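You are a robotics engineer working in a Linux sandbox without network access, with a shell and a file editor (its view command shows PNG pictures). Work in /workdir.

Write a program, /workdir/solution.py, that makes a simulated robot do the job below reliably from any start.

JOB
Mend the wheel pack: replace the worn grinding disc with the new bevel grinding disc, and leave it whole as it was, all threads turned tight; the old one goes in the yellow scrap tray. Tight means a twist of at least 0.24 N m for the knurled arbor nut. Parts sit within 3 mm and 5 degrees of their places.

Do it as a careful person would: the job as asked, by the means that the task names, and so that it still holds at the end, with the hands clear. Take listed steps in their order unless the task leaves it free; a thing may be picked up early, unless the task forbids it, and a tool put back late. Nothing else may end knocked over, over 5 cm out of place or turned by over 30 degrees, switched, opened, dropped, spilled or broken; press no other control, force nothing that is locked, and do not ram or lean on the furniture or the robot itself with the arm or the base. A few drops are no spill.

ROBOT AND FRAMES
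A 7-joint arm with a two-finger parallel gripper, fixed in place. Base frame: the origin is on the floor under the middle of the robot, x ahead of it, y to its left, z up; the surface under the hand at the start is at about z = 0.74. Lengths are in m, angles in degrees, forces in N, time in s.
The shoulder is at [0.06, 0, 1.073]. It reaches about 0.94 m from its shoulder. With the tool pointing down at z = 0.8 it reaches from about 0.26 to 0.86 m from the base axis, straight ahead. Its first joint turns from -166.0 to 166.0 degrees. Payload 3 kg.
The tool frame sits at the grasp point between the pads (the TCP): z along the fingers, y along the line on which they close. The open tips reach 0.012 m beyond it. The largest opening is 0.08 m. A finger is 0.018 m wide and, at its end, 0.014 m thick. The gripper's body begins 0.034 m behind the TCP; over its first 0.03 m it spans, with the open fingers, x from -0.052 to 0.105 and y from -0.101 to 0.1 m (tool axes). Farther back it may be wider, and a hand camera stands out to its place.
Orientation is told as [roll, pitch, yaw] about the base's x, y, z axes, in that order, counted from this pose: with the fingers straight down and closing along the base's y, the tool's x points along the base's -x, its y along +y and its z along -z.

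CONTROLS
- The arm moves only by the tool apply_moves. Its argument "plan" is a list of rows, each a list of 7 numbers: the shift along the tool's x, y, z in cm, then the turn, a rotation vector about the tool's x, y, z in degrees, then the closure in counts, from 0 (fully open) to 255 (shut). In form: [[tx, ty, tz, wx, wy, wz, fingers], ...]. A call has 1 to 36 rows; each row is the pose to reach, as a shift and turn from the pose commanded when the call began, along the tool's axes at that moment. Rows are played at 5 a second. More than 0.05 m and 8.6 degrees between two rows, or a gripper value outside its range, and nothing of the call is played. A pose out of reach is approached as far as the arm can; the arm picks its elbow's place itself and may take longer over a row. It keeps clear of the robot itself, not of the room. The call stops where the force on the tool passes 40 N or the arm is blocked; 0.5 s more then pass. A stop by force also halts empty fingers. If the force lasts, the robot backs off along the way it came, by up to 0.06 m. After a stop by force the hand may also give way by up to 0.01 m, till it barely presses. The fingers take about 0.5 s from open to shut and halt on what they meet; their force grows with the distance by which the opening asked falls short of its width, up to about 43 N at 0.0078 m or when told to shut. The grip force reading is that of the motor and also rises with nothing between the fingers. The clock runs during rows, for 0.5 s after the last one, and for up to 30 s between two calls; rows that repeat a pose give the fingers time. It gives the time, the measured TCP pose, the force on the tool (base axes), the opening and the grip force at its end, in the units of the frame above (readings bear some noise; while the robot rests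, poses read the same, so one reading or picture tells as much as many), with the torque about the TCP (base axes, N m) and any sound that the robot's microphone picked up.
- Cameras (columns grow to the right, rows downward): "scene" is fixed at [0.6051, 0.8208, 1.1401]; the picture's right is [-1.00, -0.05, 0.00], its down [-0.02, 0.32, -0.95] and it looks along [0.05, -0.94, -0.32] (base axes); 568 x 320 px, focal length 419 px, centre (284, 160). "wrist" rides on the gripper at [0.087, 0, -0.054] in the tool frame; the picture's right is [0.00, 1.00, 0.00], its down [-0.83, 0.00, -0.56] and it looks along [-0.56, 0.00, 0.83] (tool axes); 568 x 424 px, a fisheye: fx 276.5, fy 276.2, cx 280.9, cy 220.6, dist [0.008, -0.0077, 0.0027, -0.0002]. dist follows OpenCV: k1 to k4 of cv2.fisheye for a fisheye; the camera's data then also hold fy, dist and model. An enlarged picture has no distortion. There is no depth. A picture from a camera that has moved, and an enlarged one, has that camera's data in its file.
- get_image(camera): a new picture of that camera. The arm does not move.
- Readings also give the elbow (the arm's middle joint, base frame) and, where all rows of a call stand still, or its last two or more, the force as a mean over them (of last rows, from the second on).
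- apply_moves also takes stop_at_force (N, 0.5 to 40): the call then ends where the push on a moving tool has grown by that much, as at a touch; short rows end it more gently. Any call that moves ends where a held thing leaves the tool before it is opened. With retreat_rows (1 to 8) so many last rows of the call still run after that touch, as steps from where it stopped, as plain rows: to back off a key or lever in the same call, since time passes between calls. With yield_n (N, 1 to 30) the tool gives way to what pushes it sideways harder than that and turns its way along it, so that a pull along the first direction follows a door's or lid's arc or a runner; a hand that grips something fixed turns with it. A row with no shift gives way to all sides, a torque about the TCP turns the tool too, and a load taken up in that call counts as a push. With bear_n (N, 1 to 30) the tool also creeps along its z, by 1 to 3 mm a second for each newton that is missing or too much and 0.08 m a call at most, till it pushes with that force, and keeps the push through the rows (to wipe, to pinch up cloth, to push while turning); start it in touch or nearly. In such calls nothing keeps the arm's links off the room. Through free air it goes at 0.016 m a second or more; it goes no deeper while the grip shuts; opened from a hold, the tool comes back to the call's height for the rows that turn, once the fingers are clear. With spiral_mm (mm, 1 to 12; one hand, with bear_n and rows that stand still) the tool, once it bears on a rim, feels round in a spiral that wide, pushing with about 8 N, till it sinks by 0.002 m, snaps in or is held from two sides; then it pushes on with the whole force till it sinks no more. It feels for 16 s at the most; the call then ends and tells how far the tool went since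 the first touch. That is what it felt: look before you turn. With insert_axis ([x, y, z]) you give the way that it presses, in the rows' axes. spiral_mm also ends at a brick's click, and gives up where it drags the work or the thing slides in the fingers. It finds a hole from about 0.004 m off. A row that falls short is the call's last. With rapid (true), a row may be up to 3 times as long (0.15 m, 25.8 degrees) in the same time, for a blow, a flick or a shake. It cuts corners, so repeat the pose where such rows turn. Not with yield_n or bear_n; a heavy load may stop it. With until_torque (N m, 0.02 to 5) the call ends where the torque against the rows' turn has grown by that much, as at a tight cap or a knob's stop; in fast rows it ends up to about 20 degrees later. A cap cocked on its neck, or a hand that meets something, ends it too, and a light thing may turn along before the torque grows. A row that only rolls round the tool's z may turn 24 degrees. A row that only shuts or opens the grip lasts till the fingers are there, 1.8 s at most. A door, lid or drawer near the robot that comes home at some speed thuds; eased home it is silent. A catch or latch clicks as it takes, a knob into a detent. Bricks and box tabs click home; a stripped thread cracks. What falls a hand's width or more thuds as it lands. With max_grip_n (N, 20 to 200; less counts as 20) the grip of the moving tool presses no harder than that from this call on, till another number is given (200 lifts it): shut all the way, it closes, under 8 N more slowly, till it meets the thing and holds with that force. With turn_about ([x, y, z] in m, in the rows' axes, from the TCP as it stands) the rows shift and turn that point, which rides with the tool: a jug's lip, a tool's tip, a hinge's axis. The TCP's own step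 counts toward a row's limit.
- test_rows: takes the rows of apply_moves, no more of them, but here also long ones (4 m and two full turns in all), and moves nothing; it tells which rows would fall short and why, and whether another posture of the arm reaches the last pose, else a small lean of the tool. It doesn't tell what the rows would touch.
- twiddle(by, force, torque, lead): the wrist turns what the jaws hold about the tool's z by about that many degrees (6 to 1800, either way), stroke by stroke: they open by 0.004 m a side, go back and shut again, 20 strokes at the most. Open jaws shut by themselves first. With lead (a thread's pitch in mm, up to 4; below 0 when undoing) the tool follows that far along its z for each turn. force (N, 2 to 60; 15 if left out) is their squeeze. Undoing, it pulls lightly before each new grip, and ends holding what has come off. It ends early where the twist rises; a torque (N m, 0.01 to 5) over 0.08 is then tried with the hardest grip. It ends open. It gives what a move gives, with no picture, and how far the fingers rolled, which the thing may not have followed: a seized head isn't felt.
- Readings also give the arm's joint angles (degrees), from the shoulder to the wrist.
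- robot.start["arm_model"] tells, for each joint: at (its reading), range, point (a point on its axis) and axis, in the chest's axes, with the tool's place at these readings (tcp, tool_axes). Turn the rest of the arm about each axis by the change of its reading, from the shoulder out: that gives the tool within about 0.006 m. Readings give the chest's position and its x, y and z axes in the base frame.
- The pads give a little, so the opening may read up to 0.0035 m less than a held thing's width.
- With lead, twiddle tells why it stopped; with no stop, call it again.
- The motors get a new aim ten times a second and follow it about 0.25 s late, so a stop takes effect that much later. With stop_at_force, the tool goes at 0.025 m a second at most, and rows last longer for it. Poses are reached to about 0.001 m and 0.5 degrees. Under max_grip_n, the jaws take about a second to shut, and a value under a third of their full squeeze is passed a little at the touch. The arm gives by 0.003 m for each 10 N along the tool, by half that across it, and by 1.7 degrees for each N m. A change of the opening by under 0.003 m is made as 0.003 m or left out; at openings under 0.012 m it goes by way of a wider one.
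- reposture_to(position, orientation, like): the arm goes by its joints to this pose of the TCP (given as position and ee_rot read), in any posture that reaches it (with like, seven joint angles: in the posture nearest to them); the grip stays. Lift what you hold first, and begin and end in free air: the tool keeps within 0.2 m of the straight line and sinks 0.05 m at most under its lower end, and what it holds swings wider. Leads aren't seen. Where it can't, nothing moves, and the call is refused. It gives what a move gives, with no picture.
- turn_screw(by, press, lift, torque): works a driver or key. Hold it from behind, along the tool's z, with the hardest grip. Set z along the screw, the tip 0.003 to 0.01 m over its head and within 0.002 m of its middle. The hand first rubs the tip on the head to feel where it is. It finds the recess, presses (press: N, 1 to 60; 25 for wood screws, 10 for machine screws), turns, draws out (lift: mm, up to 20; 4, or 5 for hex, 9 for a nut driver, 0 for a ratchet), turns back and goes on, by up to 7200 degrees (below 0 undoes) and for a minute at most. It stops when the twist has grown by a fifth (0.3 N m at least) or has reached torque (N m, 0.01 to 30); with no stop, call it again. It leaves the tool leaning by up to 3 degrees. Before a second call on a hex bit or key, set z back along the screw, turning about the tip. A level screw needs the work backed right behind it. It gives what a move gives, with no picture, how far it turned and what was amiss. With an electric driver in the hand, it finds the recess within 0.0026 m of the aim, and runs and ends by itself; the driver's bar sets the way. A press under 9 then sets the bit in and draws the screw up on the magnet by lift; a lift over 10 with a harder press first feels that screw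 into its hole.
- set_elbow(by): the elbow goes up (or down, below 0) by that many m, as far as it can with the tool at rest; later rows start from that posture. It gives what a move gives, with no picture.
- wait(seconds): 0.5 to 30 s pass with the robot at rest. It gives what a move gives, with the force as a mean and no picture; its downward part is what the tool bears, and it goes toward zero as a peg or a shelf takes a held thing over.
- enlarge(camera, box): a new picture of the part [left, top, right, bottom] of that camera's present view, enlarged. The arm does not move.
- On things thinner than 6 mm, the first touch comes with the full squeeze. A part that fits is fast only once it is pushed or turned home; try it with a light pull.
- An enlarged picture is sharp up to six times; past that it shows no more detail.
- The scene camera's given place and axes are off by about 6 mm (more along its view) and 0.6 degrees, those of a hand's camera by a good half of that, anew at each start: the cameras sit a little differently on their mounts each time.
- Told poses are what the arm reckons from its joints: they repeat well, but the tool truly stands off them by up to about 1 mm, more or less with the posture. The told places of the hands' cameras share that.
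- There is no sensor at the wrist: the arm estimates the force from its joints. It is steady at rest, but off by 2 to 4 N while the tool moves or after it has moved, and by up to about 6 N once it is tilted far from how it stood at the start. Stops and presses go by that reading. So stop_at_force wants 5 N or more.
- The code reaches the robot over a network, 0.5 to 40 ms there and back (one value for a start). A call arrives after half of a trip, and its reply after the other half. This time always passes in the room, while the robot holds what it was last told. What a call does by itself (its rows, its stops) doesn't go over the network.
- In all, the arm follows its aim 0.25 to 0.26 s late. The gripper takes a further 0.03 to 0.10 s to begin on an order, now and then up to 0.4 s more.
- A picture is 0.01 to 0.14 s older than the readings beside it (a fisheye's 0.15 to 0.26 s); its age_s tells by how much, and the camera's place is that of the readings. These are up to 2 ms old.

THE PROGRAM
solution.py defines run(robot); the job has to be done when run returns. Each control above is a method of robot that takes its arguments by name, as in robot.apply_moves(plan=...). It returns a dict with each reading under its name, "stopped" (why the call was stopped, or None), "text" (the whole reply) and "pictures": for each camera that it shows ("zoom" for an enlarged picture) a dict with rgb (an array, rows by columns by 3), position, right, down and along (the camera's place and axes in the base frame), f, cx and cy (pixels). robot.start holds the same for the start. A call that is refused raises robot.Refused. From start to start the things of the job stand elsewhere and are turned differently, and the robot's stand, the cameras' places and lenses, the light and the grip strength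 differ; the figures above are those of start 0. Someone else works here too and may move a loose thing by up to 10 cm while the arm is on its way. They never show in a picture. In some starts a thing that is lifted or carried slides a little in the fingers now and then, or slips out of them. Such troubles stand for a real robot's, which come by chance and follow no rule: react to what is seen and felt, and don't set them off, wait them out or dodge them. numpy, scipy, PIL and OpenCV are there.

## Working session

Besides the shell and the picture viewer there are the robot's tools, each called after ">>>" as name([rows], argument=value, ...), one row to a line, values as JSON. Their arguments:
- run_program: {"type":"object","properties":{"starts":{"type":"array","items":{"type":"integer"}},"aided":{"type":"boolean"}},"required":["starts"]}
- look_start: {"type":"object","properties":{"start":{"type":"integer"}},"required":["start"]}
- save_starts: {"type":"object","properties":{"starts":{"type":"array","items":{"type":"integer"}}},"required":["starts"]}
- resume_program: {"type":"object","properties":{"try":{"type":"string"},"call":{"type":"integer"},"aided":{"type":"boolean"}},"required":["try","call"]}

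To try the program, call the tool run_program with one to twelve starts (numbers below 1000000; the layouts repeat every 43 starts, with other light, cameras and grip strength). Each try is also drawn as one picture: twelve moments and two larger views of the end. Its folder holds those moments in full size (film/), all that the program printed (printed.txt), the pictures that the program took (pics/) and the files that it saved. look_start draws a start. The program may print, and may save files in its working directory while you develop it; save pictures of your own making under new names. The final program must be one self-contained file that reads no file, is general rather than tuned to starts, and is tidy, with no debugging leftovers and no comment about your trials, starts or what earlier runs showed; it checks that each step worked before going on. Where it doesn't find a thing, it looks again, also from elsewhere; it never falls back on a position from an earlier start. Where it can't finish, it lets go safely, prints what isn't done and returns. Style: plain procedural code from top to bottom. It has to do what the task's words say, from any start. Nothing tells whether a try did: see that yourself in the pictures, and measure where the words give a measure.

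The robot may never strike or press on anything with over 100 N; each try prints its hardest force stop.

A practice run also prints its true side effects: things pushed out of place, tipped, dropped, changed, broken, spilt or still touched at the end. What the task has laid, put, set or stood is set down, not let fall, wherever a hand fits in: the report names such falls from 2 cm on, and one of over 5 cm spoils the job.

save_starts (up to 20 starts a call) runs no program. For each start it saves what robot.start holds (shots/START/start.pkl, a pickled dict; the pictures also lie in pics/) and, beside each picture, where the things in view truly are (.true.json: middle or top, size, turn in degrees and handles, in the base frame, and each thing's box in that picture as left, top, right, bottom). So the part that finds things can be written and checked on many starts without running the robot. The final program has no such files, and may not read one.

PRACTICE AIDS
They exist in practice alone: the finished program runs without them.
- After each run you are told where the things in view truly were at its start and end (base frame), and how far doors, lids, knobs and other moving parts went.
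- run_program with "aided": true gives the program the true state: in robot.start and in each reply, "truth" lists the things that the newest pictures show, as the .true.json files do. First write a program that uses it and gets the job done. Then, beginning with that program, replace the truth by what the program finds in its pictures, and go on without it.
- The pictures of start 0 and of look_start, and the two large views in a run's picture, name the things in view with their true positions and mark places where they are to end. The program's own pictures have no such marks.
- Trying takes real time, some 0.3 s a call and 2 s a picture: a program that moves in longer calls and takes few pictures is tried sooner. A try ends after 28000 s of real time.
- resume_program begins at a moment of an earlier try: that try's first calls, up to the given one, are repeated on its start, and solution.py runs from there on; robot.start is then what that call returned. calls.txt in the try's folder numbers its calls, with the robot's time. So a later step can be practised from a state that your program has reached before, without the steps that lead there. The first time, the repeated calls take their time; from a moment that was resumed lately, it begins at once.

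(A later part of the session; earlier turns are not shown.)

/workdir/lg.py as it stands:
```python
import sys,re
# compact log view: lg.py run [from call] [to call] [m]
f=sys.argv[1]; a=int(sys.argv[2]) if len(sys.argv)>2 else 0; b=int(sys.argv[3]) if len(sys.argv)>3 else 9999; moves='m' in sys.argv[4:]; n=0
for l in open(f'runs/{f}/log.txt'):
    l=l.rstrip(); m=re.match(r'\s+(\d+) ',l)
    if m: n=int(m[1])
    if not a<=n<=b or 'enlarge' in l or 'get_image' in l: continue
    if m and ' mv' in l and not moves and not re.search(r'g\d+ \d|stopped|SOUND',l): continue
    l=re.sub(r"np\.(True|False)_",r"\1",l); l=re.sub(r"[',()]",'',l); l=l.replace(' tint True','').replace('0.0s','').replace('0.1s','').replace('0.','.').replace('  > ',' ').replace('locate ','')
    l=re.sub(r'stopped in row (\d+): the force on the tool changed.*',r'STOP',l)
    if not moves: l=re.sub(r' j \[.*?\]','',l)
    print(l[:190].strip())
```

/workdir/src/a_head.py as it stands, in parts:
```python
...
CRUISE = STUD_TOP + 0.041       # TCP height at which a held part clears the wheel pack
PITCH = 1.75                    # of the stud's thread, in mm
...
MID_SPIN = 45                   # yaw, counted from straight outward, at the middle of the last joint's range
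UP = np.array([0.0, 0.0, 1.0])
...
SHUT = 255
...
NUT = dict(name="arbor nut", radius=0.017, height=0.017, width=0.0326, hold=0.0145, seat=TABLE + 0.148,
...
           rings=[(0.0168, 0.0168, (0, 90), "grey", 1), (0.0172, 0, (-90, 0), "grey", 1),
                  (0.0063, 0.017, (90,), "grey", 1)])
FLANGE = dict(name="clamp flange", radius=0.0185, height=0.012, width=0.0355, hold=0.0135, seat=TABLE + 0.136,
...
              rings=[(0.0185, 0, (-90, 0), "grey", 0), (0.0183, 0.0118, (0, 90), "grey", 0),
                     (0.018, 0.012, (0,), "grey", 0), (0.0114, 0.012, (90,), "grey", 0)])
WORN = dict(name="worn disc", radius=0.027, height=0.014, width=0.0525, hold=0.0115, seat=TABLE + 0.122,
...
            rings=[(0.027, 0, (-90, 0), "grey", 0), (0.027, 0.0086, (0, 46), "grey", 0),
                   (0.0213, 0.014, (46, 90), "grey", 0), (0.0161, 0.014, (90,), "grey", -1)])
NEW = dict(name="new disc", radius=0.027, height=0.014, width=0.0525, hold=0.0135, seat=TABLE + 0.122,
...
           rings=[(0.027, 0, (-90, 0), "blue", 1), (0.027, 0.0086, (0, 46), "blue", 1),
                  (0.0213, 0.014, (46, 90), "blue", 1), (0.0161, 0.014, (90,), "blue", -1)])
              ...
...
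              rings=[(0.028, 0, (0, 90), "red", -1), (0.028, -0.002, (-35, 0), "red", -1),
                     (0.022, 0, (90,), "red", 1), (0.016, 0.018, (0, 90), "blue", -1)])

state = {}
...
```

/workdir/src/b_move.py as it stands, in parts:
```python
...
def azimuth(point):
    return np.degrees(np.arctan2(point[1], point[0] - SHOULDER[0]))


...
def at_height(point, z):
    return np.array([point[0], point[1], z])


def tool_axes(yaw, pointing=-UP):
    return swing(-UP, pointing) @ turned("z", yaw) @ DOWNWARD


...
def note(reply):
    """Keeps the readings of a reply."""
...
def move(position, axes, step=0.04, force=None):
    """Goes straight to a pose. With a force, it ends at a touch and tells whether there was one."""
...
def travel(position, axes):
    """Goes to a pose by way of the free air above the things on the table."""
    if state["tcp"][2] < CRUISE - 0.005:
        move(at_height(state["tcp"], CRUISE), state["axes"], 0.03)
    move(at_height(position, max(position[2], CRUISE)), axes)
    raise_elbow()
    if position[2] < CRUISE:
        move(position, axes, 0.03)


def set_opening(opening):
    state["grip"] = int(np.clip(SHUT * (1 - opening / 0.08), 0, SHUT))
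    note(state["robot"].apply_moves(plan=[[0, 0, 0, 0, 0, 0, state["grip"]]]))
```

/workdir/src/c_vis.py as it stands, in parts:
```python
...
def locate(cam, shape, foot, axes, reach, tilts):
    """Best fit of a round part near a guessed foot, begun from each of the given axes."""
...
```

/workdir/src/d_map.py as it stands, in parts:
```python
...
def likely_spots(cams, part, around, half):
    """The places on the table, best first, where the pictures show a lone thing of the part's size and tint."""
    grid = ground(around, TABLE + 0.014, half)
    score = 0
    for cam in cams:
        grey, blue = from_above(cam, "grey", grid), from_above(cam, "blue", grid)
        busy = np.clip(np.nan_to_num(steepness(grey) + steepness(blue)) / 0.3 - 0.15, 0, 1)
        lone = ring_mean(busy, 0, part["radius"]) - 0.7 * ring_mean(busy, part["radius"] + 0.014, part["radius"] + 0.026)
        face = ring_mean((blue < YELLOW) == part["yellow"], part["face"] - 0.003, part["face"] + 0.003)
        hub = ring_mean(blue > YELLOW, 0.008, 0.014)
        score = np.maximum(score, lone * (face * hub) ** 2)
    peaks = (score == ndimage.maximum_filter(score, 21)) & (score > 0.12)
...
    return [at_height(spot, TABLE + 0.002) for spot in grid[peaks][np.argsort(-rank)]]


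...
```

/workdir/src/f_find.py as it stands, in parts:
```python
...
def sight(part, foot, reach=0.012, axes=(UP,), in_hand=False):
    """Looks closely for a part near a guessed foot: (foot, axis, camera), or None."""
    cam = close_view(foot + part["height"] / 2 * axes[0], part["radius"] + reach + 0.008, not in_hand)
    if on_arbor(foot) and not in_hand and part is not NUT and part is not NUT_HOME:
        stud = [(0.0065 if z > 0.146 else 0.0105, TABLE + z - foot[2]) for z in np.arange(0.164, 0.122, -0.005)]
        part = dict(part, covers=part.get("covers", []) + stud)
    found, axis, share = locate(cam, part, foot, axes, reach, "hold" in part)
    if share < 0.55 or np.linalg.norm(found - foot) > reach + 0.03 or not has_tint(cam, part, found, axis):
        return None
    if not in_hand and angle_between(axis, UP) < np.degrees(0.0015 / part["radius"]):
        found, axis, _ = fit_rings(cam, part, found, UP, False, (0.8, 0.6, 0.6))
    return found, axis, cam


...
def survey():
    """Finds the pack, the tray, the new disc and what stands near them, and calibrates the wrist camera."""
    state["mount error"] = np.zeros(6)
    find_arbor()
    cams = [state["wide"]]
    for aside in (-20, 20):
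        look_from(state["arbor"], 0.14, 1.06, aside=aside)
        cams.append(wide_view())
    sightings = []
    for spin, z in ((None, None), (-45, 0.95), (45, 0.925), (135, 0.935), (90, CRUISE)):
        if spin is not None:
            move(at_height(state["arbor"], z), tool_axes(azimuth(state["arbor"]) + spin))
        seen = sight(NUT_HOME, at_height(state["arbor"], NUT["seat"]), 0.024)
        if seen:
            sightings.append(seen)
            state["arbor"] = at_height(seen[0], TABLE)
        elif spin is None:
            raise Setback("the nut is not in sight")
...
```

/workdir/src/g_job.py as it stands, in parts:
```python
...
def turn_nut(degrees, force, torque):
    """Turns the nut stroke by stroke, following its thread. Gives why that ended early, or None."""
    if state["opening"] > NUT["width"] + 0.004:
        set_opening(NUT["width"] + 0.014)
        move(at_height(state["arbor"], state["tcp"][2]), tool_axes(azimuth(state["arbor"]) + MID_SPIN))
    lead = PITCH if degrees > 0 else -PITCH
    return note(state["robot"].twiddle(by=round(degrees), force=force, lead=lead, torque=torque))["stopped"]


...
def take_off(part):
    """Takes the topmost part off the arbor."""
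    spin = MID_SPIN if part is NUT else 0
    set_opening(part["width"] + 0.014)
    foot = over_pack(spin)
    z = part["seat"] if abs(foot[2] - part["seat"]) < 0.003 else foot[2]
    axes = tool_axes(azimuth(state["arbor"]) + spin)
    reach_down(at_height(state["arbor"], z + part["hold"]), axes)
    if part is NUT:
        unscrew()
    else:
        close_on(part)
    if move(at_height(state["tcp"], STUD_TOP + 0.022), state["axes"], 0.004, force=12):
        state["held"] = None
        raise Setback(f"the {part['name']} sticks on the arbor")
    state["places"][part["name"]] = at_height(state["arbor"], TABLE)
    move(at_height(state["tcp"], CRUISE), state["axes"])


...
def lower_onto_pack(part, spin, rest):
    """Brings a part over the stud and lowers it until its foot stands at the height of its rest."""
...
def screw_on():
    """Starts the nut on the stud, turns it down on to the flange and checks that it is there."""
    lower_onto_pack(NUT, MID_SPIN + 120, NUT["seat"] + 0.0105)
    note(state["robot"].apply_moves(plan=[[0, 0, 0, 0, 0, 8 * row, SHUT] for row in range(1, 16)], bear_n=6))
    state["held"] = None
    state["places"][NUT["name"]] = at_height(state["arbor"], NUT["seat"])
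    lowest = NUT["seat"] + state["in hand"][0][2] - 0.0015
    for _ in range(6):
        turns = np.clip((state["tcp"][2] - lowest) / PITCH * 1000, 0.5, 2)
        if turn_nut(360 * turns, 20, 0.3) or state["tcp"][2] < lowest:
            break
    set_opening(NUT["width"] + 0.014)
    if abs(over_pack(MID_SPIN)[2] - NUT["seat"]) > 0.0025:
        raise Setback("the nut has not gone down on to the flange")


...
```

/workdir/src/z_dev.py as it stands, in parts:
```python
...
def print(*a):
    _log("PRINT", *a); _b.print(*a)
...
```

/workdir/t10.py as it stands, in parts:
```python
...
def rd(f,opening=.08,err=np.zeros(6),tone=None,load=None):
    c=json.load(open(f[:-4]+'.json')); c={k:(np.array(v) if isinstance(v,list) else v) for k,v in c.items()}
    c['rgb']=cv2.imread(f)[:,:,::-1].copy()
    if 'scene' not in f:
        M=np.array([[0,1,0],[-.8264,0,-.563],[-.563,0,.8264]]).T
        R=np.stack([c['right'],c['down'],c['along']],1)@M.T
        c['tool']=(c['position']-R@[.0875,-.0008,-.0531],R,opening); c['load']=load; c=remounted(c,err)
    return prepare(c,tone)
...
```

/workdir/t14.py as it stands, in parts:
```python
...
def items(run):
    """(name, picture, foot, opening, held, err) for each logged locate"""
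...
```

```bash
cd /workdir && python - <<'E'
s=open('src/a_head.py').read()
s=s.replace('''rings=[(0.0168, 0.0168, (0, 90), "grey", 1), (0.0172, 0, (-90, 0), "grey", 1),
                  (0.0063, 0.017, (90,), "grey", 1)])''','''rings=[(0.0169, 0.0166, (0, 90), "grey", 1), (0.01695, 0.0001, (-90, 0), "grey", 1),
                  (0.00625, 0.0162, (135,), "grey", 1), (0.007, 0.017, (90, 135), "grey", 1)])''')
s=s.replace('''rings=[(0.0185, 0, (-90, 0), "grey", 0), (0.0183, 0.0118, (0, 90), "grey", 0),
                     (0.018, 0.012, (0,), "grey", 0), (0.0114, 0.012, (90,), "grey", 0)])''','''rings=[(0.0186, 0.0004, (-90, 0), "grey", 0), (0.0181, 0.012, (0, 90), "grey", 0),
                     (0.01865, 0.0114, (0,), "grey", -1), (0.0115, 0.012, (90,), "grey", 0),
                     (0.0102, 0.0108, (180,), "grey", 1)])''')
s=s.replace('''rings=[(0.028, 0, (0, 90), "red", -1), (0.028, -0.002, (-35, 0), "red", -1),
                     (0.022, 0, (90,), "red", 1), (0.016, 0.018, (0, 90), "blue", -1)])''','''rings=[(0.02815, -0.0005, (0, 90), "red", -1), (0.0283, -0.0037, (-35, 0), "red", -1),
                     (0.02325, 0, (90,), "red", 1), (0.0159, 0.018, (0, 90), "blue", -1)])''')
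open('src/a_head.py','w').write(s)
s=open('src/g_job.py').read()
s=s.replace('''    if state["opening"] > NUT["width"] + 0.004:
        set_opening(NUT["width"] + 0.014)
        move(at_height(state["arbor"], state["tcp"][2]), tool_axes(azimuth(state["arbor"]) + MID_SPIN))
    lead = PITCH if degrees > 0 else -PITCH
    return note(state["robot"].twiddle(by=round(degrees), force=force, lead=lead, torque=torque))["stopped"]''','''    way = 1 if degrees > 0 else -1
    if state["opening"] > NUT["width"] + 0.004:
        # A stroke takes half a turn; from here it stays clear of the last joint's ends.
        move(at_height(state["arbor"], state["tcp"][2]), tool_axes(azimuth(state["arbor"]) + MID_SPIN + 90 * way))
    state["grip"] = counts(NUT["width"] + 0.016)
    return note(state["robot"].twiddle(by=round(degrees), force=force, lead=way * PITCH, torque=torque))["stopped"]''')
s=s.replace("spin = MID_SPIN if part is NUT else 0","spin = MID_SPIN - 90 if part is NUT else 0")
s=s.replace('''lower_onto_pack(NUT, MID_SPIN + 120, NUT["seat"] + 0.0105)''','''lower_onto_pack(NUT, MID_SPIN + 135, NUT["seat"] + 0.0105)''')
s=s.replace('''[[0, 0, 0, 0, 0, 8 * row, SHUT] for row in range(1, 16)]''','''[[0, 0, 0, 0, 0, 7.5 * row, SHUT] for row in range(1, 9)]''')
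open('src/g_job.py','w').write(s)
s=open('src/b_move.py').read()
s=s.replace('''def set_opening(opening):
    state["grip"] = int(np.clip(SHUT * (1 - opening / 0.08), 0, SHUT))''','''def counts(opening):
    return int(np.clip(SHUT * (1 - opening / 0.08), 0, SHUT))


def set_opening(opening):
    state["grip"] = counts(opening)''')
s=s.replace('''    move(at_height(position, max(position[2], CRUISE)), axes)
''','''    above = at_height(position, max(position[2], CRUISE))
    if np.linalg.norm(above - state["tcp"]) > 0.002 or np.abs(axes - state["axes"]).max() > 0.02:
        move(above, axes)
''')
open('src/b_move.py','w').write(s)
s=open('src/d_map.py').read()
s=s.replace('''    rank = score[peaks] - 0.5 * np.linalg.norm(grid[peaks][:, :2] - around[:2], axis=1)
''','''    away = np.linalg.norm(grid[peaks][:, :2] - around[:2], axis=1)
    rank = score[peaks] - 0.5 * away + 0.3 * (away < 0.025)
''')
open('src/d_map.py','w').write(s)
s=open('src/f_find.py').read()
s=s.replace("share < 0.55","share < 0.62").replace("((None, None), (-45, 0.95), (45, 0.925), (135, 0.935), (90, CRUISE))","((None, None), (135, 0.95), (90, 0.935), (45, 0.925), (-45, CRUISE))")
open('src/f_find.py','w').write(s)
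E
cat > t16.py <<'E'
exec(open('t14.py').read().split("if __name__")[0])
P={p['name']:p for p in (NUT,FLANGE,WORN,NEW)}; R={}
for r in ['014_start0','014_start30']:
    for i in items(r):
        if i['name'] in P and i['foot'][2]<.77 and i['share']>.545:
            c=rd(i['f'],i['o'],i['err'])
            for n,p in P.items():
                f,a,q=locate(c,p,i['foot'],[UP],.016,True); R.setdefault((i['name'],n),[]).append((round(q,2),round((f[2]-i['foot'][2])*1e3)))
for k,v in R.items(): print(k,len(v),min(v),max(v))
E
python t16.py | sed 's/np.float64//g'; python lg.py 014_start30 25 250 m | grep -E "elbow|plan_|twid|STEP|PRINT|measure" | cut -c1-170; python build.py
```

```text
('arbor nut', 'arbor nut') 26 ((0.71), 0) ((0.98), 2)
('arbor nut', 'clamp flange') 26 ((0.38), -10) ((0.57), -1)
('arbor nut', 'worn disc') 26 ((0.14), -13) ((0.25), -19)
('arbor nut', 'new disc') 26 ((0.13), 8) ((0.28), 8)
('clamp flange', 'arbor nut') 6 ((0.23), -11) ((0.35), -8)
('clamp flange', 'clamp flange') 6 ((0.9), 0) ((0.96), 1)
('clamp flange', 'worn disc') 6 ((0.3), 5) ((0.46), 12)
('clamp flange', 'new disc') 6 (0.0, 0) ((0.01), 8)
('worn disc', 'arbor nut') 2 ((0.27), 1) ((0.28), 4)
('worn disc', 'clamp flange') 2 ((0.33), -11) ((0.35), -12)
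('worn disc', 'worn disc') 2 ((0.9), 0) ((0.92), 0)
('worn disc', 'new disc') 2 ((0.41), 0) ((0.45), 0)
('new disc', 'arbor nut') 7 ((0.18), -6) ((0.61), 14)
('new disc', 'clamp flange') 7 ((0.2), 8) ((0.59), -25)
('new disc', 'worn disc') 7 ((0.43), -3) ((0.99), 0)
('new disc', 'new disc') 7 ((0.99), 0) ((1.0), 0)
STEP lay_aside [arbor nut] call 27
STEP take_off [arbor nut] call 27
30 t37 set_elbow {by: .3} [.5169 .4698 .945] [-.1 .0 9.6] F [-.2 -.3 .1] o .047 j [23 28 26 101 -15 54 -35] None None
37 t106 twiddle {by: -720 force: 30 lead: -1.75 torque: 1.0} [.5188 .4697 .906] [.7 -.1 91.1] F [1.1 .0 -.8] o .0518 j [25 32 23 102 -15 50 -36] -72.0 None
40 t173 twiddle {by: -720 force: 30 lead: -1.75 torque: 1.0} [.5184 .4696 .9093] [.1 -.3 9.9] F [.3 -.2 .1] o .0507 j [26 31 23 102 -15 50 -36] -72.0 None
43 t240 twiddle {by: -720 force: 30 lead: -1.75 torque: 1.0} [.5186 .4692 .9121] [.3 -.4 9.8] F [1.4 -.7 -.9] o .0507 j [25 31 23 102 -14 50 -36] -72.0 None
46 t251 twiddle {by: -720 force: 30 lead: -1.75 torque: 1.0} [.5183 .4705 .9175] [.0 .0 -99.2] F [1.0 -.3 -.4] o .0328 j [2 41 51 100 -38 58 -193] -17.0 it has come off i
52 t261 set_elbow {by: .3} [.4054 .3543 1.0197] [-.1 .2 45.4] F [1.3 .6 -1.0] o .0325 j [5 -7 40 133 5 53 -4] None None
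measure_hold [-2.8 1.1 15.4] [2.1 .0] False
plan_release [.3965 .3465 .7565] spin 0 lean 2
58 t265 set_elbow {by: .3} [.3959 .347 .9453] [-.1 2.0 46.2] F [1.8 .9 -1.5] o .0325 j [5 1 41 138 -1 44 0] None None
STEP lay_aside [clamp flange] call 66
STEP take_off [clamp flange] call 66
70 t281 set_elbow {by: .3} [.5168 .469 .9437] [.1 .3 46.2] F [.4 .4 -1.4] o .0496 j [22 29 27 101 -16 54 9] None None
80 t292 set_elbow {by: .3} [.4057 .356 1.0198] [-.1 .0 45.7] F [1.1 .8 .2] o .0353 j [15 -6 31 133 4 52 -3] None None
measure_hold [.0 .0 14.3] [-.0 -.0] True
plan_release [.3475 .4308 .7553] spin 0 lean 0
86 t296 set_elbow {by: .3} [.3471 .4309 .9455] [-.2 .0 56.3] F [-.3 1.8 -1.4] o .0353 j [21 6 36 132 -6 42 4] None None
STEP scrap [worn disc] call 94
STEP take_off [worn disc] call 94
98 t311 set_elbow {by: .3} [.5172 .4712 .9459] [.0 -.3 45.9] F [-.9 .2 -1.4] o .0664 j [35 26 12 102 -7 52 4] None None
107 t324 set_elbow {by: .3} [.3424 .6051 .98] [-.1 -.3 64.8] F [.8 -.2 -1.8] o .0529 j [49 27 19 97 -10 58 6] None None
measure_hold [.0 .0 11.0] [-.0 -.0] True
plan_release [.3515 .6265 .757] spin 10 lean 0
113 t328 set_elbow {by: .3} [.3517 .6266 .9443] [-.1 .3 75.0] F [.9 -.4 -1.5] o .0529 j [49 34 20 91 -13 58 -2] None None
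STEP mount [new disc] call 121
STEP pick_up [new disc] call 121
plan_grip [.7464 .5021 .7645] spin 42 lean 21
130 t349 set_elbow {by: .3} [.7313 .4865 .9455] [-11.9 -17.4 8.4] F [.9 1.0 .8] o .0658 j [25 51 16 67 -12 42 -38] None None
measure_hold [-1.6 .9 19.4] [-23.7 -1.2] False
STEP lay_aside [new disc] call 140
143 t364 set_elbow {by: .3} [.4058 .3554 1.0197] [-.1 .0 45.9] F [.5 1.2 -.3] o .0518 j [27 -6 19 133 2 52 -2] None None
measure_hold [.1 1.1 2.5] [-23.8 -1.3] False
plan_release [.4003 .2447 .7597] spin 0 lean 25
PRINT Setback: the new disc sat askew in the fingers.
STEP back_off [] call 156
STEP mount [new disc] call 158
STEP pick_up [new disc] call 158
161 t385 set_elbow {by: .3} [.4066 .2505 .9449] [.3 .2 36.0] F [.4 .0 -.2] o .0658 j [-10 -13 47 149 15 40 -11] None None
plan_grip [.4074 .2514 .7543] spin 0 lean 0
167 t389 set_elbow {by: .3} [.4069 .2512 .9447] [-.2 -.1 36.0] F [-.3 -.3 .2] o .0658 j [-10 -13 48 149 14 40 -10] None None
measure_hold [.0 .0 13.3] [-.0 -.0] True
179 t403 set_elbow {by: .3} [.5168 .4702 .946] [.1 -.2 45.9] F [.2 .9 -.9] o .0524 j [18 30 32 101 -19 54 12] None None
measure_hold [.0 .0 13.4] [-.0 -.0] True
190 t415 set_elbow {by: .3} [.5163 .4698 .9447] [.1 .0 45.6] F [.7 .2 .3] o .0624 j [29 27 19 102 -10 53 7] None None
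STEP mount [clamp flange] call 192
STEP pick_up [clamp flange] call 192
195 t420 set_elbow {by: .3} [.346 .4302 .9446] [-.2 .1 56.2] F [.9 .7 -.3] o .0484 j [30 6 26 133 -4 42 3] None None
199 t423 set_elbow {by: .3} [.394 .3466 .9445] [-.1 -.1 46.4] F [-.2 1.0 1.0] o .0484 j [24 0 22 140 0 40 0] None None
plan_grip [.3461 .4317 .7522] spin 0 lean 0
207 t429 set_elbow {by: .3} [.347 .4316 .9451] [.0 .1 56.2] F [-.6 .6 .0] o .0484 j [30 6 26 132 -4 43 3] None None
measure_hold [.0 .0 13.1] [-.0 -.0] True
219 t443 set_elbow {by: .3} [.5169 .4691 .9458] [.1 -.3 45.7] F [.8 -1.4 -.6] o .0353 j [28 27 20 102 -11 53 7] None None
measure_hold [.0 .0 13.8] [-.0 -.0] True
230 t453 set_elbow {by: .3} [.5168 .4703 .9455] [-.1 .1 45.8] F [.4 .5 -1.0] o .0451 j [28 28 20 101 -11 53 7] None None
STEP screw_on [] call 232
STEP pick_up [arbor nut] call 232
235 t457 set_elbow {by: .3} [.3974 .3469 .9453] [-.1 .1 45.8] F [.8 1.2 .7] o .0451 j [23 0 23 139 0 41 0] None None
plan_grip [.3964 .348 .753] spin -0 lean 0
241 t461 set_elbow {by: .3} [.3967 .3475 .9452] [-.1 .0 46.3] F [.5 1.2 .0] o .0451 j [23 0 23 139 0 41 0] None None
measure_hold [-2.7 1.3 15.8] [2.3 -.2] False
STEP lay_aside [arbor nut] call 250
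```

```bash
cd /workdir && ls && wc -l src/*.py && cat build.py && cat src/a_head.py src/b_move.py
```

```text
build.py
dev.py
lg.py
lib0.py
m.py
mont.py
old
pics
runs
shots
solution.py
src
start0
t1.py
t10.py
t11.py
t12.py
t13.py
t14.py
t15.py
t16.py
t2.py
t3.py
t4.py
t5.py
t6.py
t7.py
t8.py
t9.py
tab.py
v
   57 src/a_head.py
  126 src/b_move.py
  246 src/c_vis.py
  123 src/d_map.py
  175 src/e_plan.py
  173 src/f_find.py
  263 src/g_job.py
   63 src/z_dev.py
 1226 total
import sys,glob
parts=sorted(glob.glob('src/[a-g]_*.py'))+([] if 'final' in sys.argv else ['src/z_dev.py'])
open('solution.py','w').write(''.join(open(p).read() for p in parts))
"""Mends the wheel pack: nut and flange off, worn disc into the scrap tray, new disc on, flange and nut back."""

import cv2
import numpy as np
from scipy import ndimage, optimize
from scipy.spatial.transform import Rotation

TABLE = 0.74
TRAY_FLOOR = TABLE + 0.004
STUD_TOP = TABLE + 0.164
CRUISE = STUD_TOP + 0.041       # TCP height at which a held part clears the wheel pack
PITCH = 1.75                    # of the stud's thread, in mm
TIGHT = 0.24                    # N m
SHOULDER = np.array([0.06, 0.0, 1.073])
STRETCH = 0.714                 # farthest distance of the wrist from the shoulder
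MID_SPIN = 45                   # yaw, counted from straight outward, at the middle of the last joint's range
UP = np.array([0.0, 0.0, 1.0])
DOWNWARD = np.diag([-1.0, 1.0, -1.0])
CELL = 0.002                    # grid of the views from above
SHUT = 255
YELLOW = -0.4                   # a pixel is yellow where its "blue" channel lies under this

# A round part is seen by its circular edges. A ring is (radius, height over the part's foot, slopes of
# the normals of the faces that meet there, picture channel, sign of its outward step or 0 for either).
# "face" is a radius on its upper face, "width" the opening that holds it, "hold" the TCP's height over
# its foot, and "seat" the height of its foot in the pack.
NUT = dict(name="arbor nut", radius=0.017, height=0.017, width=0.0326, hold=0.0145, seat=TABLE + 0.148,
           face=0.012, yellow=False,
           rings=[(0.0169, 0.0166, (0, 90), "grey", 1), (0.01695, 0.0001, (-90, 0), "grey", 1),
                  (0.00625, 0.0162, (135,), "grey", 1), (0.007, 0.017, (90, 135), "grey", 1)])
FLANGE = dict(name="clamp flange", radius=0.0185, height=0.012, width=0.0355, hold=0.0135, seat=TABLE + 0.136,
              face=0.015, yellow=False,
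              rings=[(0.0186, 0.0004, (-90, 0), "grey", 0), (0.0181, 0.012, (0, 90), "grey", 0),
                     (0.01865, 0.0114, (0,), "grey", -1), (0.0115, 0.012, (90,), "grey", 0),
                     (0.0102, 0.0108, (180,), "grey", 1)])
WORN = dict(name="worn disc", radius=0.027, height=0.014, width=0.0525, hold=0.0115, seat=TABLE + 0.122,
            face=0.021, yellow=False,
            rings=[(0.027, 0, (-90, 0), "grey", 0), (0.027, 0.0086, (0, 46), "grey", 0),
                   (0.0213, 0.014, (46, 90), "grey", 0), (0.0161, 0.014, (90,), "grey", -1)])
NEW = dict(name="new disc", radius=0.027, height=0.014, width=0.0525, hold=0.0135, seat=TABLE + 0.122,
           face=0.021, yellow=True,
           rings=[(0.027, 0, (-90, 0), "blue", 1), (0.027, 0.0086, (0, 46), "blue", 1),
                  (0.0213, 0.014, (46, 90), "blue", 1), (0.0161, 0.014, (90,), "blue", -1)])
NUT_HOME = dict(NUT, rings=[(0.0168, 0.0166, (0, 90), "grey", 1), (0.0179, 0, (-90, 0), "grey", 1),
                            (0.00514, 0.016, (90,), "grey", -1)])
SPACER = dict(name="purple spacer", radius=0.028, height=0.018, seat=TABLE + 0.104,
              face=0.014, yellow=False, covers=[(0.017, h) for h in (0.004, 0.009, 0.018)],
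              rings=[(0.02815, -0.0005, (0, 90), "red", -1), (0.0283, -0.0037, (-35, 0), "red", -1),
                     (0.02325, 0, (90,), "red", 1), (0.0159, 0.018, (0, 90), "blue", -1)])

state = {}


class Setback(Exception):
    """A step did not work; it may be tried again."""


# ---------------------------------------------------------------- moving

def unit(vector):
    return vector / np.linalg.norm(vector)


def angle_between(a, b):
    return np.degrees(np.arccos(np.clip(a @ b, -1, 1)))


def swing(a, b):
    """The shortest rotation that takes the unit vector a to b."""
    across = np.cross(a, b)
    return Rotation.from_rotvec(across / (np.linalg.norm(across) + 1e-12) * np.radians(angle_between(a, b))).as_matrix()


def turned(axis, degrees):
    return Rotation.from_euler(axis, degrees, degrees=True).as_matrix()


def azimuth(point):
    return np.degrees(np.arctan2(point[1], point[0] - SHOULDER[0]))


def distance_out(point):
    return np.hypot(point[1], point[0] - SHOULDER[0])


def polar(distance, degrees, z):
    return np.array([SHOULDER[0] + distance * np.cos(np.radians(degrees)), distance * np.sin(np.radians(degrees)), z])


def at_height(point, z):
    return np.array([point[0], point[1], z])


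def tool_axes(yaw, pointing=-UP):
    return swing(-UP, pointing) @ turned("z", yaw) @ DOWNWARD


def yaw_of(axes, near):
    """The tool's yaw, counted within half a turn of a given one."""
    spin = tool_axes(0, axes[:, 2]).T @ axes
    return near + (-np.degrees(np.arctan2(spin[1, 0], spin[0, 0])) - near + 180) % 360 - 180


def note(reply):
    """Keeps the readings of a reply."""
    state["tcp"] = np.array(reply["position"])
    state["axes"] = Rotation.from_euler("xyz", reply["ee_rot"], degrees=True).as_matrix() @ DOWNWARD
    state["joints"] = reply["joint angles"]
    state["opening"] = reply["opening"]
    state["twist"] = reply["ft_torque"][2]
    return reply


def check_hold():
    """Raises if the part that should be in the fingers has left them."""
    part = state["held"]
    if part and state["opening"] < part["width"] - 0.008:
        state["held"] = None
        state["places"][part["name"]] = at_height(state["tcp"], TABLE)
        raise Setback(f"the {part['name']} slipped out of the fingers")


def move(position, axes, step=0.04, force=None):
    """Goes straight to a pose. With a force, it ends at a touch and tells whether there was one."""
    start, first = state["tcp"], state["axes"]
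    yaw = yaw_of(first, azimuth(start) - state["joints"][6])
    spin = 0 if axes is first else yaw_of(axes, azimuth(position) + MID_SPIN) - yaw
    turn = abs(spin) + angle_between(first[:, 2], axes[:, 2])
    count = int(max(np.linalg.norm(position - start) / step, turn / 7.5)) + 1
    options = {"stop_at_force": force} if force else {}
    for done in range(0, count, 22):
        # Rows count from the pose last commanded, round which the readings scatter a little.
        base = (state["aim"] + state["tcp"]) / 2 if np.linalg.norm(state["aim"] - state["tcp"]) < 0.0015 else state["tcp"]
        plan = []
        for share in np.arange(done + 1, min(done + 22, count) + 1) / count:
            pose = tool_axes(yaw + share * spin, unit(first[:, 2] + share * (axes[:, 2] - first[:, 2])))
            state["aim"] = start + share * (position - start)
            roll = Rotation.from_matrix(state["axes"].T @ pose).as_rotvec(degrees=True)
            plan.append([*(100 * (state["aim"] - base) @ state["axes"]).tolist(), *roll.tolist(), state["grip"]])
        stopped = note(state["robot"].apply_moves(plan=plan, **options))["stopped"]
        check_hold()
        if stopped and force:
            return True
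        if stopped or np.linalg.norm(state["aim"] - state["tcp"]) > 0.008:
            raise Setback(f"a move was cut short ({stopped or 'out of reach'})")
    return False


def move_exactly(position, axes):
    """Goes to a pose and takes out what the first move left of the error."""
    move(position, axes, 0.02)
    if np.linalg.norm(state["tcp"] - position) > 0.0007 or angle_between(state["axes"][:, 2], axes[:, 2]) > 0.4:
        move(position, axes)


def raise_elbow():
    """Brings the elbow back above the arm where turning the hand has swung it aside."""
    if abs(state["joints"][2]) > 15:
        note(state["robot"].set_elbow(by=0.3))
        check_hold()


def travel(position, axes):
    """Goes to a pose by way of the free air above the things on the table."""
    if state["tcp"][2] < CRUISE - 0.005:
        move(at_height(state["tcp"], CRUISE), state["axes"], 0.03)
    above = at_height(position, max(position[2], CRUISE))
    if np.linalg.norm(above - state["tcp"]) > 0.002 or np.abs(axes - state["axes"]).max() > 0.02:
        move(above, axes)
    raise_elbow()
    if position[2] < CRUISE:
        move(position, axes, 0.03)


def counts(opening):
    return int(np.clip(SHUT * (1 - opening / 0.08), 0, SHUT))


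def set_opening(opening):
    state["grip"] = counts(opening)
    note(state["robot"].apply_moves(plan=[[0, 0, 0, 0, 0, 0, state["grip"]]]))
```

```bash
cd /workdir && cat src/c_vis.py
```

```text
# ---------------------------------------------------------------- pictures

def project(cam, points):
    """Pixels (u, v) of base-frame points."""
    d = np.asarray(points, float) - cam["position"]
    x, y, z = d @ cam["right"], d @ cam["down"], d @ cam["along"]
    if cam.get("model") == "fisheye":
        r = np.maximum(np.hypot(x, y), 1e-9)
        a = np.arctan2(r, z)
        k = cam["dist"]
        scale = a * (1 + a * a * (k[0] + a * a * (k[1] + a * a * (k[2] + a * a * k[3])))) / r
    else:
        scale = 1 / np.maximum(z, 1e-3)
    return np.stack([cam["cx"] + cam["f"] * x * scale,
                     cam["cy"] + cam.get("fy", cam["f"]) * y * scale], -1)


def sample(image, uv, outside=0.0):
    """Bilinear values of an image at pixels of shape (n, m, 2)."""
    uv = np.asarray(uv, np.float32)
    return cv2.remap(image, uv[..., 0], uv[..., 1], cv2.INTER_LINEAR,
                     borderMode=cv2.BORDER_CONSTANT, borderValue=(outside,) * 4)


def clear_view(cam):
    """Mask of the pixels that neither the hand, its load nor the lens's rim hides."""
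    rows, cols = cam["rgb"].shape[:2]
    mask = np.zeros((rows, cols), np.uint8)
    mask[3:-3, 3:-3] = 1
    if "tool" not in cam:
        return mask
    tcp, axes, opening = cam["tool"]
    if cam.get("model") == "fisheye":
        v, u = np.mgrid[:rows, :cols]
        mask[np.hypot(u - cam["cx"], v - cam["cy"]) > 1.0 * cam["f"]] = 0
    half = opening / 2
    blocks = [[(x, y, -0.036) for x in (-0.05, 0.034) for y in np.linspace(-0.1, 0.1, 21)]]
    for side in (-1, 1):
        tip = [(x, side * (half + y), z) for x in (-0.011, 0.011)
               for y in (-0.001, 0.017) for z in (-0.009, 0.0135)]
        root = [(x, side * (half + y), z) for x in (-0.013, 0.013)
                for y, z in ((0.006, -0.008), (0.02, 0.0), (0.014, -0.036), (0.036, -0.022), (0.036, -0.036))]
        blocks += [tip, root]
    if cam.get("load"):
        turn = np.linspace(0, 2 * np.pi, 24)
        blocks.append([(cam["load"] * np.cos(t), cam["load"] * np.sin(t), z) for t in turn for z in (-0.005, 0.016)])
    for block in blocks:
        uv = np.clip(project(cam, tcp + np.array(block) @ axes.T), -2e4, 2e4)
        if block is blocks[0]:
            edge = uv[21:]
            cv2.fillPoly(mask, [np.int32(np.vstack([edge, edge[::-1] + (0, 2e3)]))], 0)
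        else:
            cv2.fillConvexPoly(mask, cv2.convexHull(np.int32(uv)), 0)
    return mask


def prepare(cam, tone=None):
    """Adds the channels in which things are sought: log brightness and log colour ratios.

    They count from the given tone, or else from that of the picture's grey areas.
    """
    logs = np.log(cv2.GaussianBlur(cam["rgb"].astype(np.float32), (0, 0), 0.8) + 8)
    channels = np.stack([logs.mean(2), logs[..., 0] - logs[..., 1], logs[..., 2] - logs[..., 1]])
    cam["clear"] = clear_view(cam)
    if tone is None:
        tone = np.median(channels[:, (cam["clear"] > 0) & (np.hypot(*channels[1:]) < 0.4)], 1)
    cam["tone"] = tone
    cam["grey"], cam["red"], cam["blue"] = channels - tone[:, None, None]
    return cam


def axis_frame(axis):
    """Two unit vectors across an axis."""
    a = np.cross(axis, (1.0, 0, 0) if abs(axis[0]) < 0.8 else (0, 1.0, 0))
    a /= np.linalg.norm(a)
    return a, np.cross(axis, a)


def ring_points(cam, shape, foot, axis):
    """Points on those edges of a round part that the camera can see.

    Gives their offsets from the foot, their outward normals in the picture and their ring numbers.
    """
    a, b = axis_frame(axis)
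    offsets, normals, numbers = [], [], []
    for number, (radius, height, faces, _, _) in enumerate(shape["rings"]):
        turn = np.linspace(0, 2 * np.pi, int(24 + 2400 * radius), endpoint=False)
        out = np.outer(np.cos(turn), a) + np.outer(np.sin(turn), b)
        offset = radius * out + height * axis
        eye = cam["position"] - foot - offset
        eye /= np.linalg.norm(eye, axis=1, keepdims=True)
        facing = [np.cos(np.radians(f)) * (out * eye).sum(1) + np.sin(np.radians(f)) * (eye @ axis)
                  for f in faces]
        if len(facing) == 1:
            seen = facing[0] > 0.15
        else:
            seen = (np.maximum(*facing) > 0.06) & (np.minimum(*facing) < -0.06)
        for cover_radius, cover_height in shape.get("covers", ()):
            if cover_height > height + 1e-4:
                rise = (cover_height - height) / np.maximum(eye @ axis, 0.05)
                passing = offset + rise[:, None] * eye - cover_height * axis
                seen &= np.linalg.norm(passing, axis=1) > cover_radius
        uv = project(cam, foot + offset)
        along = project(cam, foot + offset + 1e-4 * np.cross(axis, out)) - uv
        normal = along[:, ::-1] * (1, -1) / np.linalg.norm(along, axis=1, keepdims=True)
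        normal *= np.sign(((project(cam, foot + offset + 1e-4 * out) - uv) * normal).sum(1))[:, None]
        seen &= sample(cam["clear"], uv[None])[0] > 0
        offsets.append(offset[seen])
        normals.append(normal[seen])
        numbers.append(np.full(seen.sum(), number))
    return np.vstack(offsets), np.vstack(normals), np.concatenate(numbers)


def edge_steps(cam, shape, uv, normals, numbers, shifts, gap):
    """Step of each ring's own channel across its edge, at the given shifts along the normals."""
    steps = np.zeros((len(uv), len(shifts)), np.float32)
    spots = uv[:, None] + shifts[None, :, None] * normals[:, None]
    for number, (_, _, _, channel, sign) in enumerate(shape["rings"]):
        own = numbers == number
        if own.any():
            reach = gap * normals[own][:, None]
            step = sample(cam[channel], spots[own] + reach, np.nan) - sample(cam[channel], spots[own] - reach, np.nan)
            steps[own] = np.nan_to_num(step * sign if sign else np.abs(step))
    return steps


def fit_rings(cam, shape, foot, axis, tilts, windows=(3, 2, 1.2, 0.8, 0.6, 0.6)):
    """Moves a round part until its edges lie on the picture's; the windows are in mm.

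    Gives its foot, its axis and the share of its visible edges that were found.
    """
    share = 0.0
    for window in windows:
        offsets, normals, numbers = ring_points(cam, shape, foot, axis)
        if len(offsets) < 25:
            return foot, axis, 0.0
        uv = project(cam, foot + offsets)
        pixel = cam["f"] * 0.001 / np.linalg.norm(foot - cam["position"])
        shifts = np.linspace(-1, 1, 31) * max(window * pixel, 2.0)
        steps = edge_steps(cam, shape, uv, normals, numbers, shifts, max(1.2, 0.2 * pixel))
        best = np.argmax(steps * (1 - 0.4 * (shifts / shifts[-1]) ** 2), 1)
        strength = steps[np.arange(len(uv)), best]
        peak = np.maximum(steps - 0.6 * strength[:, None], 0) * (np.abs(shifts - shifts[best][:, None]) < 2.5)
        miss = (peak * shifts).sum(1) / (peak.sum(1) + 1e-9) / pixel
        found = (strength > 0.04) & (best > 0) & (best < len(shifts) - 1)
        share = np.mean(found & (np.abs(miss) < 0.3))
        a, b = axis_frame(axis)
        moves = [0.001 * e for e in np.eye(3)]
        if tilts:
            moves += [np.cross(e, offsets) * np.radians(1) for e in (a, b)]
        slope = np.stack([((project(cam, foot + offsets + 0.1 * m) - uv) * normals).sum(1) * 10 / pixel
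                          for m in moves], 1)
        change = np.zeros(len(moves))
        for spread in (window, window / 2, window / 4):
            weight = found * np.minimum(strength / 0.15, 1) / (1 + ((miss - slope @ change) / spread) ** 2) ** 2
            change = np.linalg.solve(slope.T @ (weight[:, None] * slope) + 0.01 * np.eye(len(moves)),
                                     slope.T @ (weight * miss))
        foot = foot + 0.001 * change[:3]
        if tilts:
            axis = Rotation.from_rotvec(np.radians(change[3] * a + change[4] * b)).apply(axis)
    return foot, axis, share


def best_shifts(cam, shape, foot, axis, reach, count):
    """The places across the line of sight, within reach of the foot, where the edges match best."""
    offsets, normals, numbers = ring_points(cam, shape, foot, axis)
    if len(offsets) < 25:
        return []
    sight = (foot - cam["position"]) / np.linalg.norm(foot - cam["position"])
    a, b = axis_frame(sight)
    ticks = np.arange(-reach, reach + 1e-6, 0.0007)
    grid = (ticks[:, None, None] * a + ticks[None, :, None] * b).reshape(-1, 3)
    uv = project(cam, foot + offsets)
    slide = project(cam, foot + grid) - project(cam, foot)
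    gap = max(1.5, cam["f"] * 0.0007 / np.linalg.norm(foot - cam["position"]))
    score = np.zeros(len(grid))
    for number, (_, _, _, channel, sign) in enumerate(shape["rings"]):
        own = numbers == number
        if own.any():
            spots = uv[own][None] + slide[:, None]
            step = (sample(cam[channel], spots + gap * normals[own], np.nan)
                    - sample(cam[channel], spots - gap * normals[own], np.nan))
            score += np.clip(np.nan_to_num(step * sign if sign else np.abs(step)), 0, 0.3).sum(1)
    score = score.reshape(len(ticks), -1)
    peaks = np.flatnonzero(score == ndimage.maximum_filter(score, 5))
    return [foot + grid[i] for i in peaks[np.argsort(-score.flat[peaks])][:count]]


def locate(cam, shape, foot, axes, reach, tilts):
    """Best fit of a round part near a guessed foot, begun from each of the given axes."""
    best = (foot, axes[0], 0.0)
    for axis in axes:
        for start in best_shifts(cam, shape, foot, axis, reach, 2):
            fit = fit_rings(cam, shape, start, axis, tilts)
            if fit[2] > best[2]:
                best = fit
    return fit_rings(cam, shape, best[0], best[1], tilts, (0.8, 0.6, 0.6)) if best[2] else best


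def has_tint(cam, part, foot, axis):
    """Whether the upper face of a part at this pose is yellow or not, as that part's is."""
    turn = np.linspace(0, 2 * np.pi, 40)[:, None]
    a, b = axis_frame(axis)
    uv = project(cam, foot + part["height"] * axis + part["face"] * (np.cos(turn) * a + np.sin(turn) * b))[None]
    values = sample(cam["blue"], uv)[sample(cam["clear"], uv) > 0]
    return len(values) > 5 and (np.median(values) < YELLOW) == part["yellow"]


def remounted(cam, error):
    """A wrist camera's data with the error of its mount (mm and degrees, in the tool's axes) taken out."""
    axes = cam["tool"][1]
    turn = Rotation.from_rotvec(axes @ error[3:6], degrees=True).as_matrix()
    return dict(cam, position=cam["position"] + axes @ error[:3] / 1000,
                **{name: turn @ cam[name] for name in ("right", "down", "along")})


def come_to_rest():
    note(state["robot"].wait(seconds=0.5))
    check_hold()


def wrist_picture(reply, name, masked):
    cam = dict(reply["pictures"][name], tool=(state["tcp"], state["axes"], state["opening"]))
    if masked and state["held"]:
        cam["load"] = state["held"]["radius"] + 0.003
    return remounted(cam, state["mount error"])


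def wide_view():
    """A whole picture of the wrist camera."""
    come_to_rest()
    state["wide"] = prepare(wrist_picture(state["robot"].get_image(camera="wrist"), "wrist", True))
    return state["wide"]


def close_view(point, radius, masked=True):
    """An enlarged picture of the wrist camera round a point."""
    come_to_rest()
    wide = state["wide"]
    as_then = wide["tool"][0] + wide["tool"][1] @ ((point - state["tcp"]) @ state["axes"])
    half = int(np.clip(wide["f"] * radius / np.linalg.norm(as_then - wide["position"]), 36, 150))
    u, v = np.clip(project(wide, as_then), half, np.array(wide["rgb"].shape[1::-1]) - half).astype(int).tolist()
    reply = state["robot"].enlarge(camera="wrist", box=[u - half, v - half, u + half, v + half])
    return prepare(wrist_picture(reply, "zoom", masked), wide["tone"])
```

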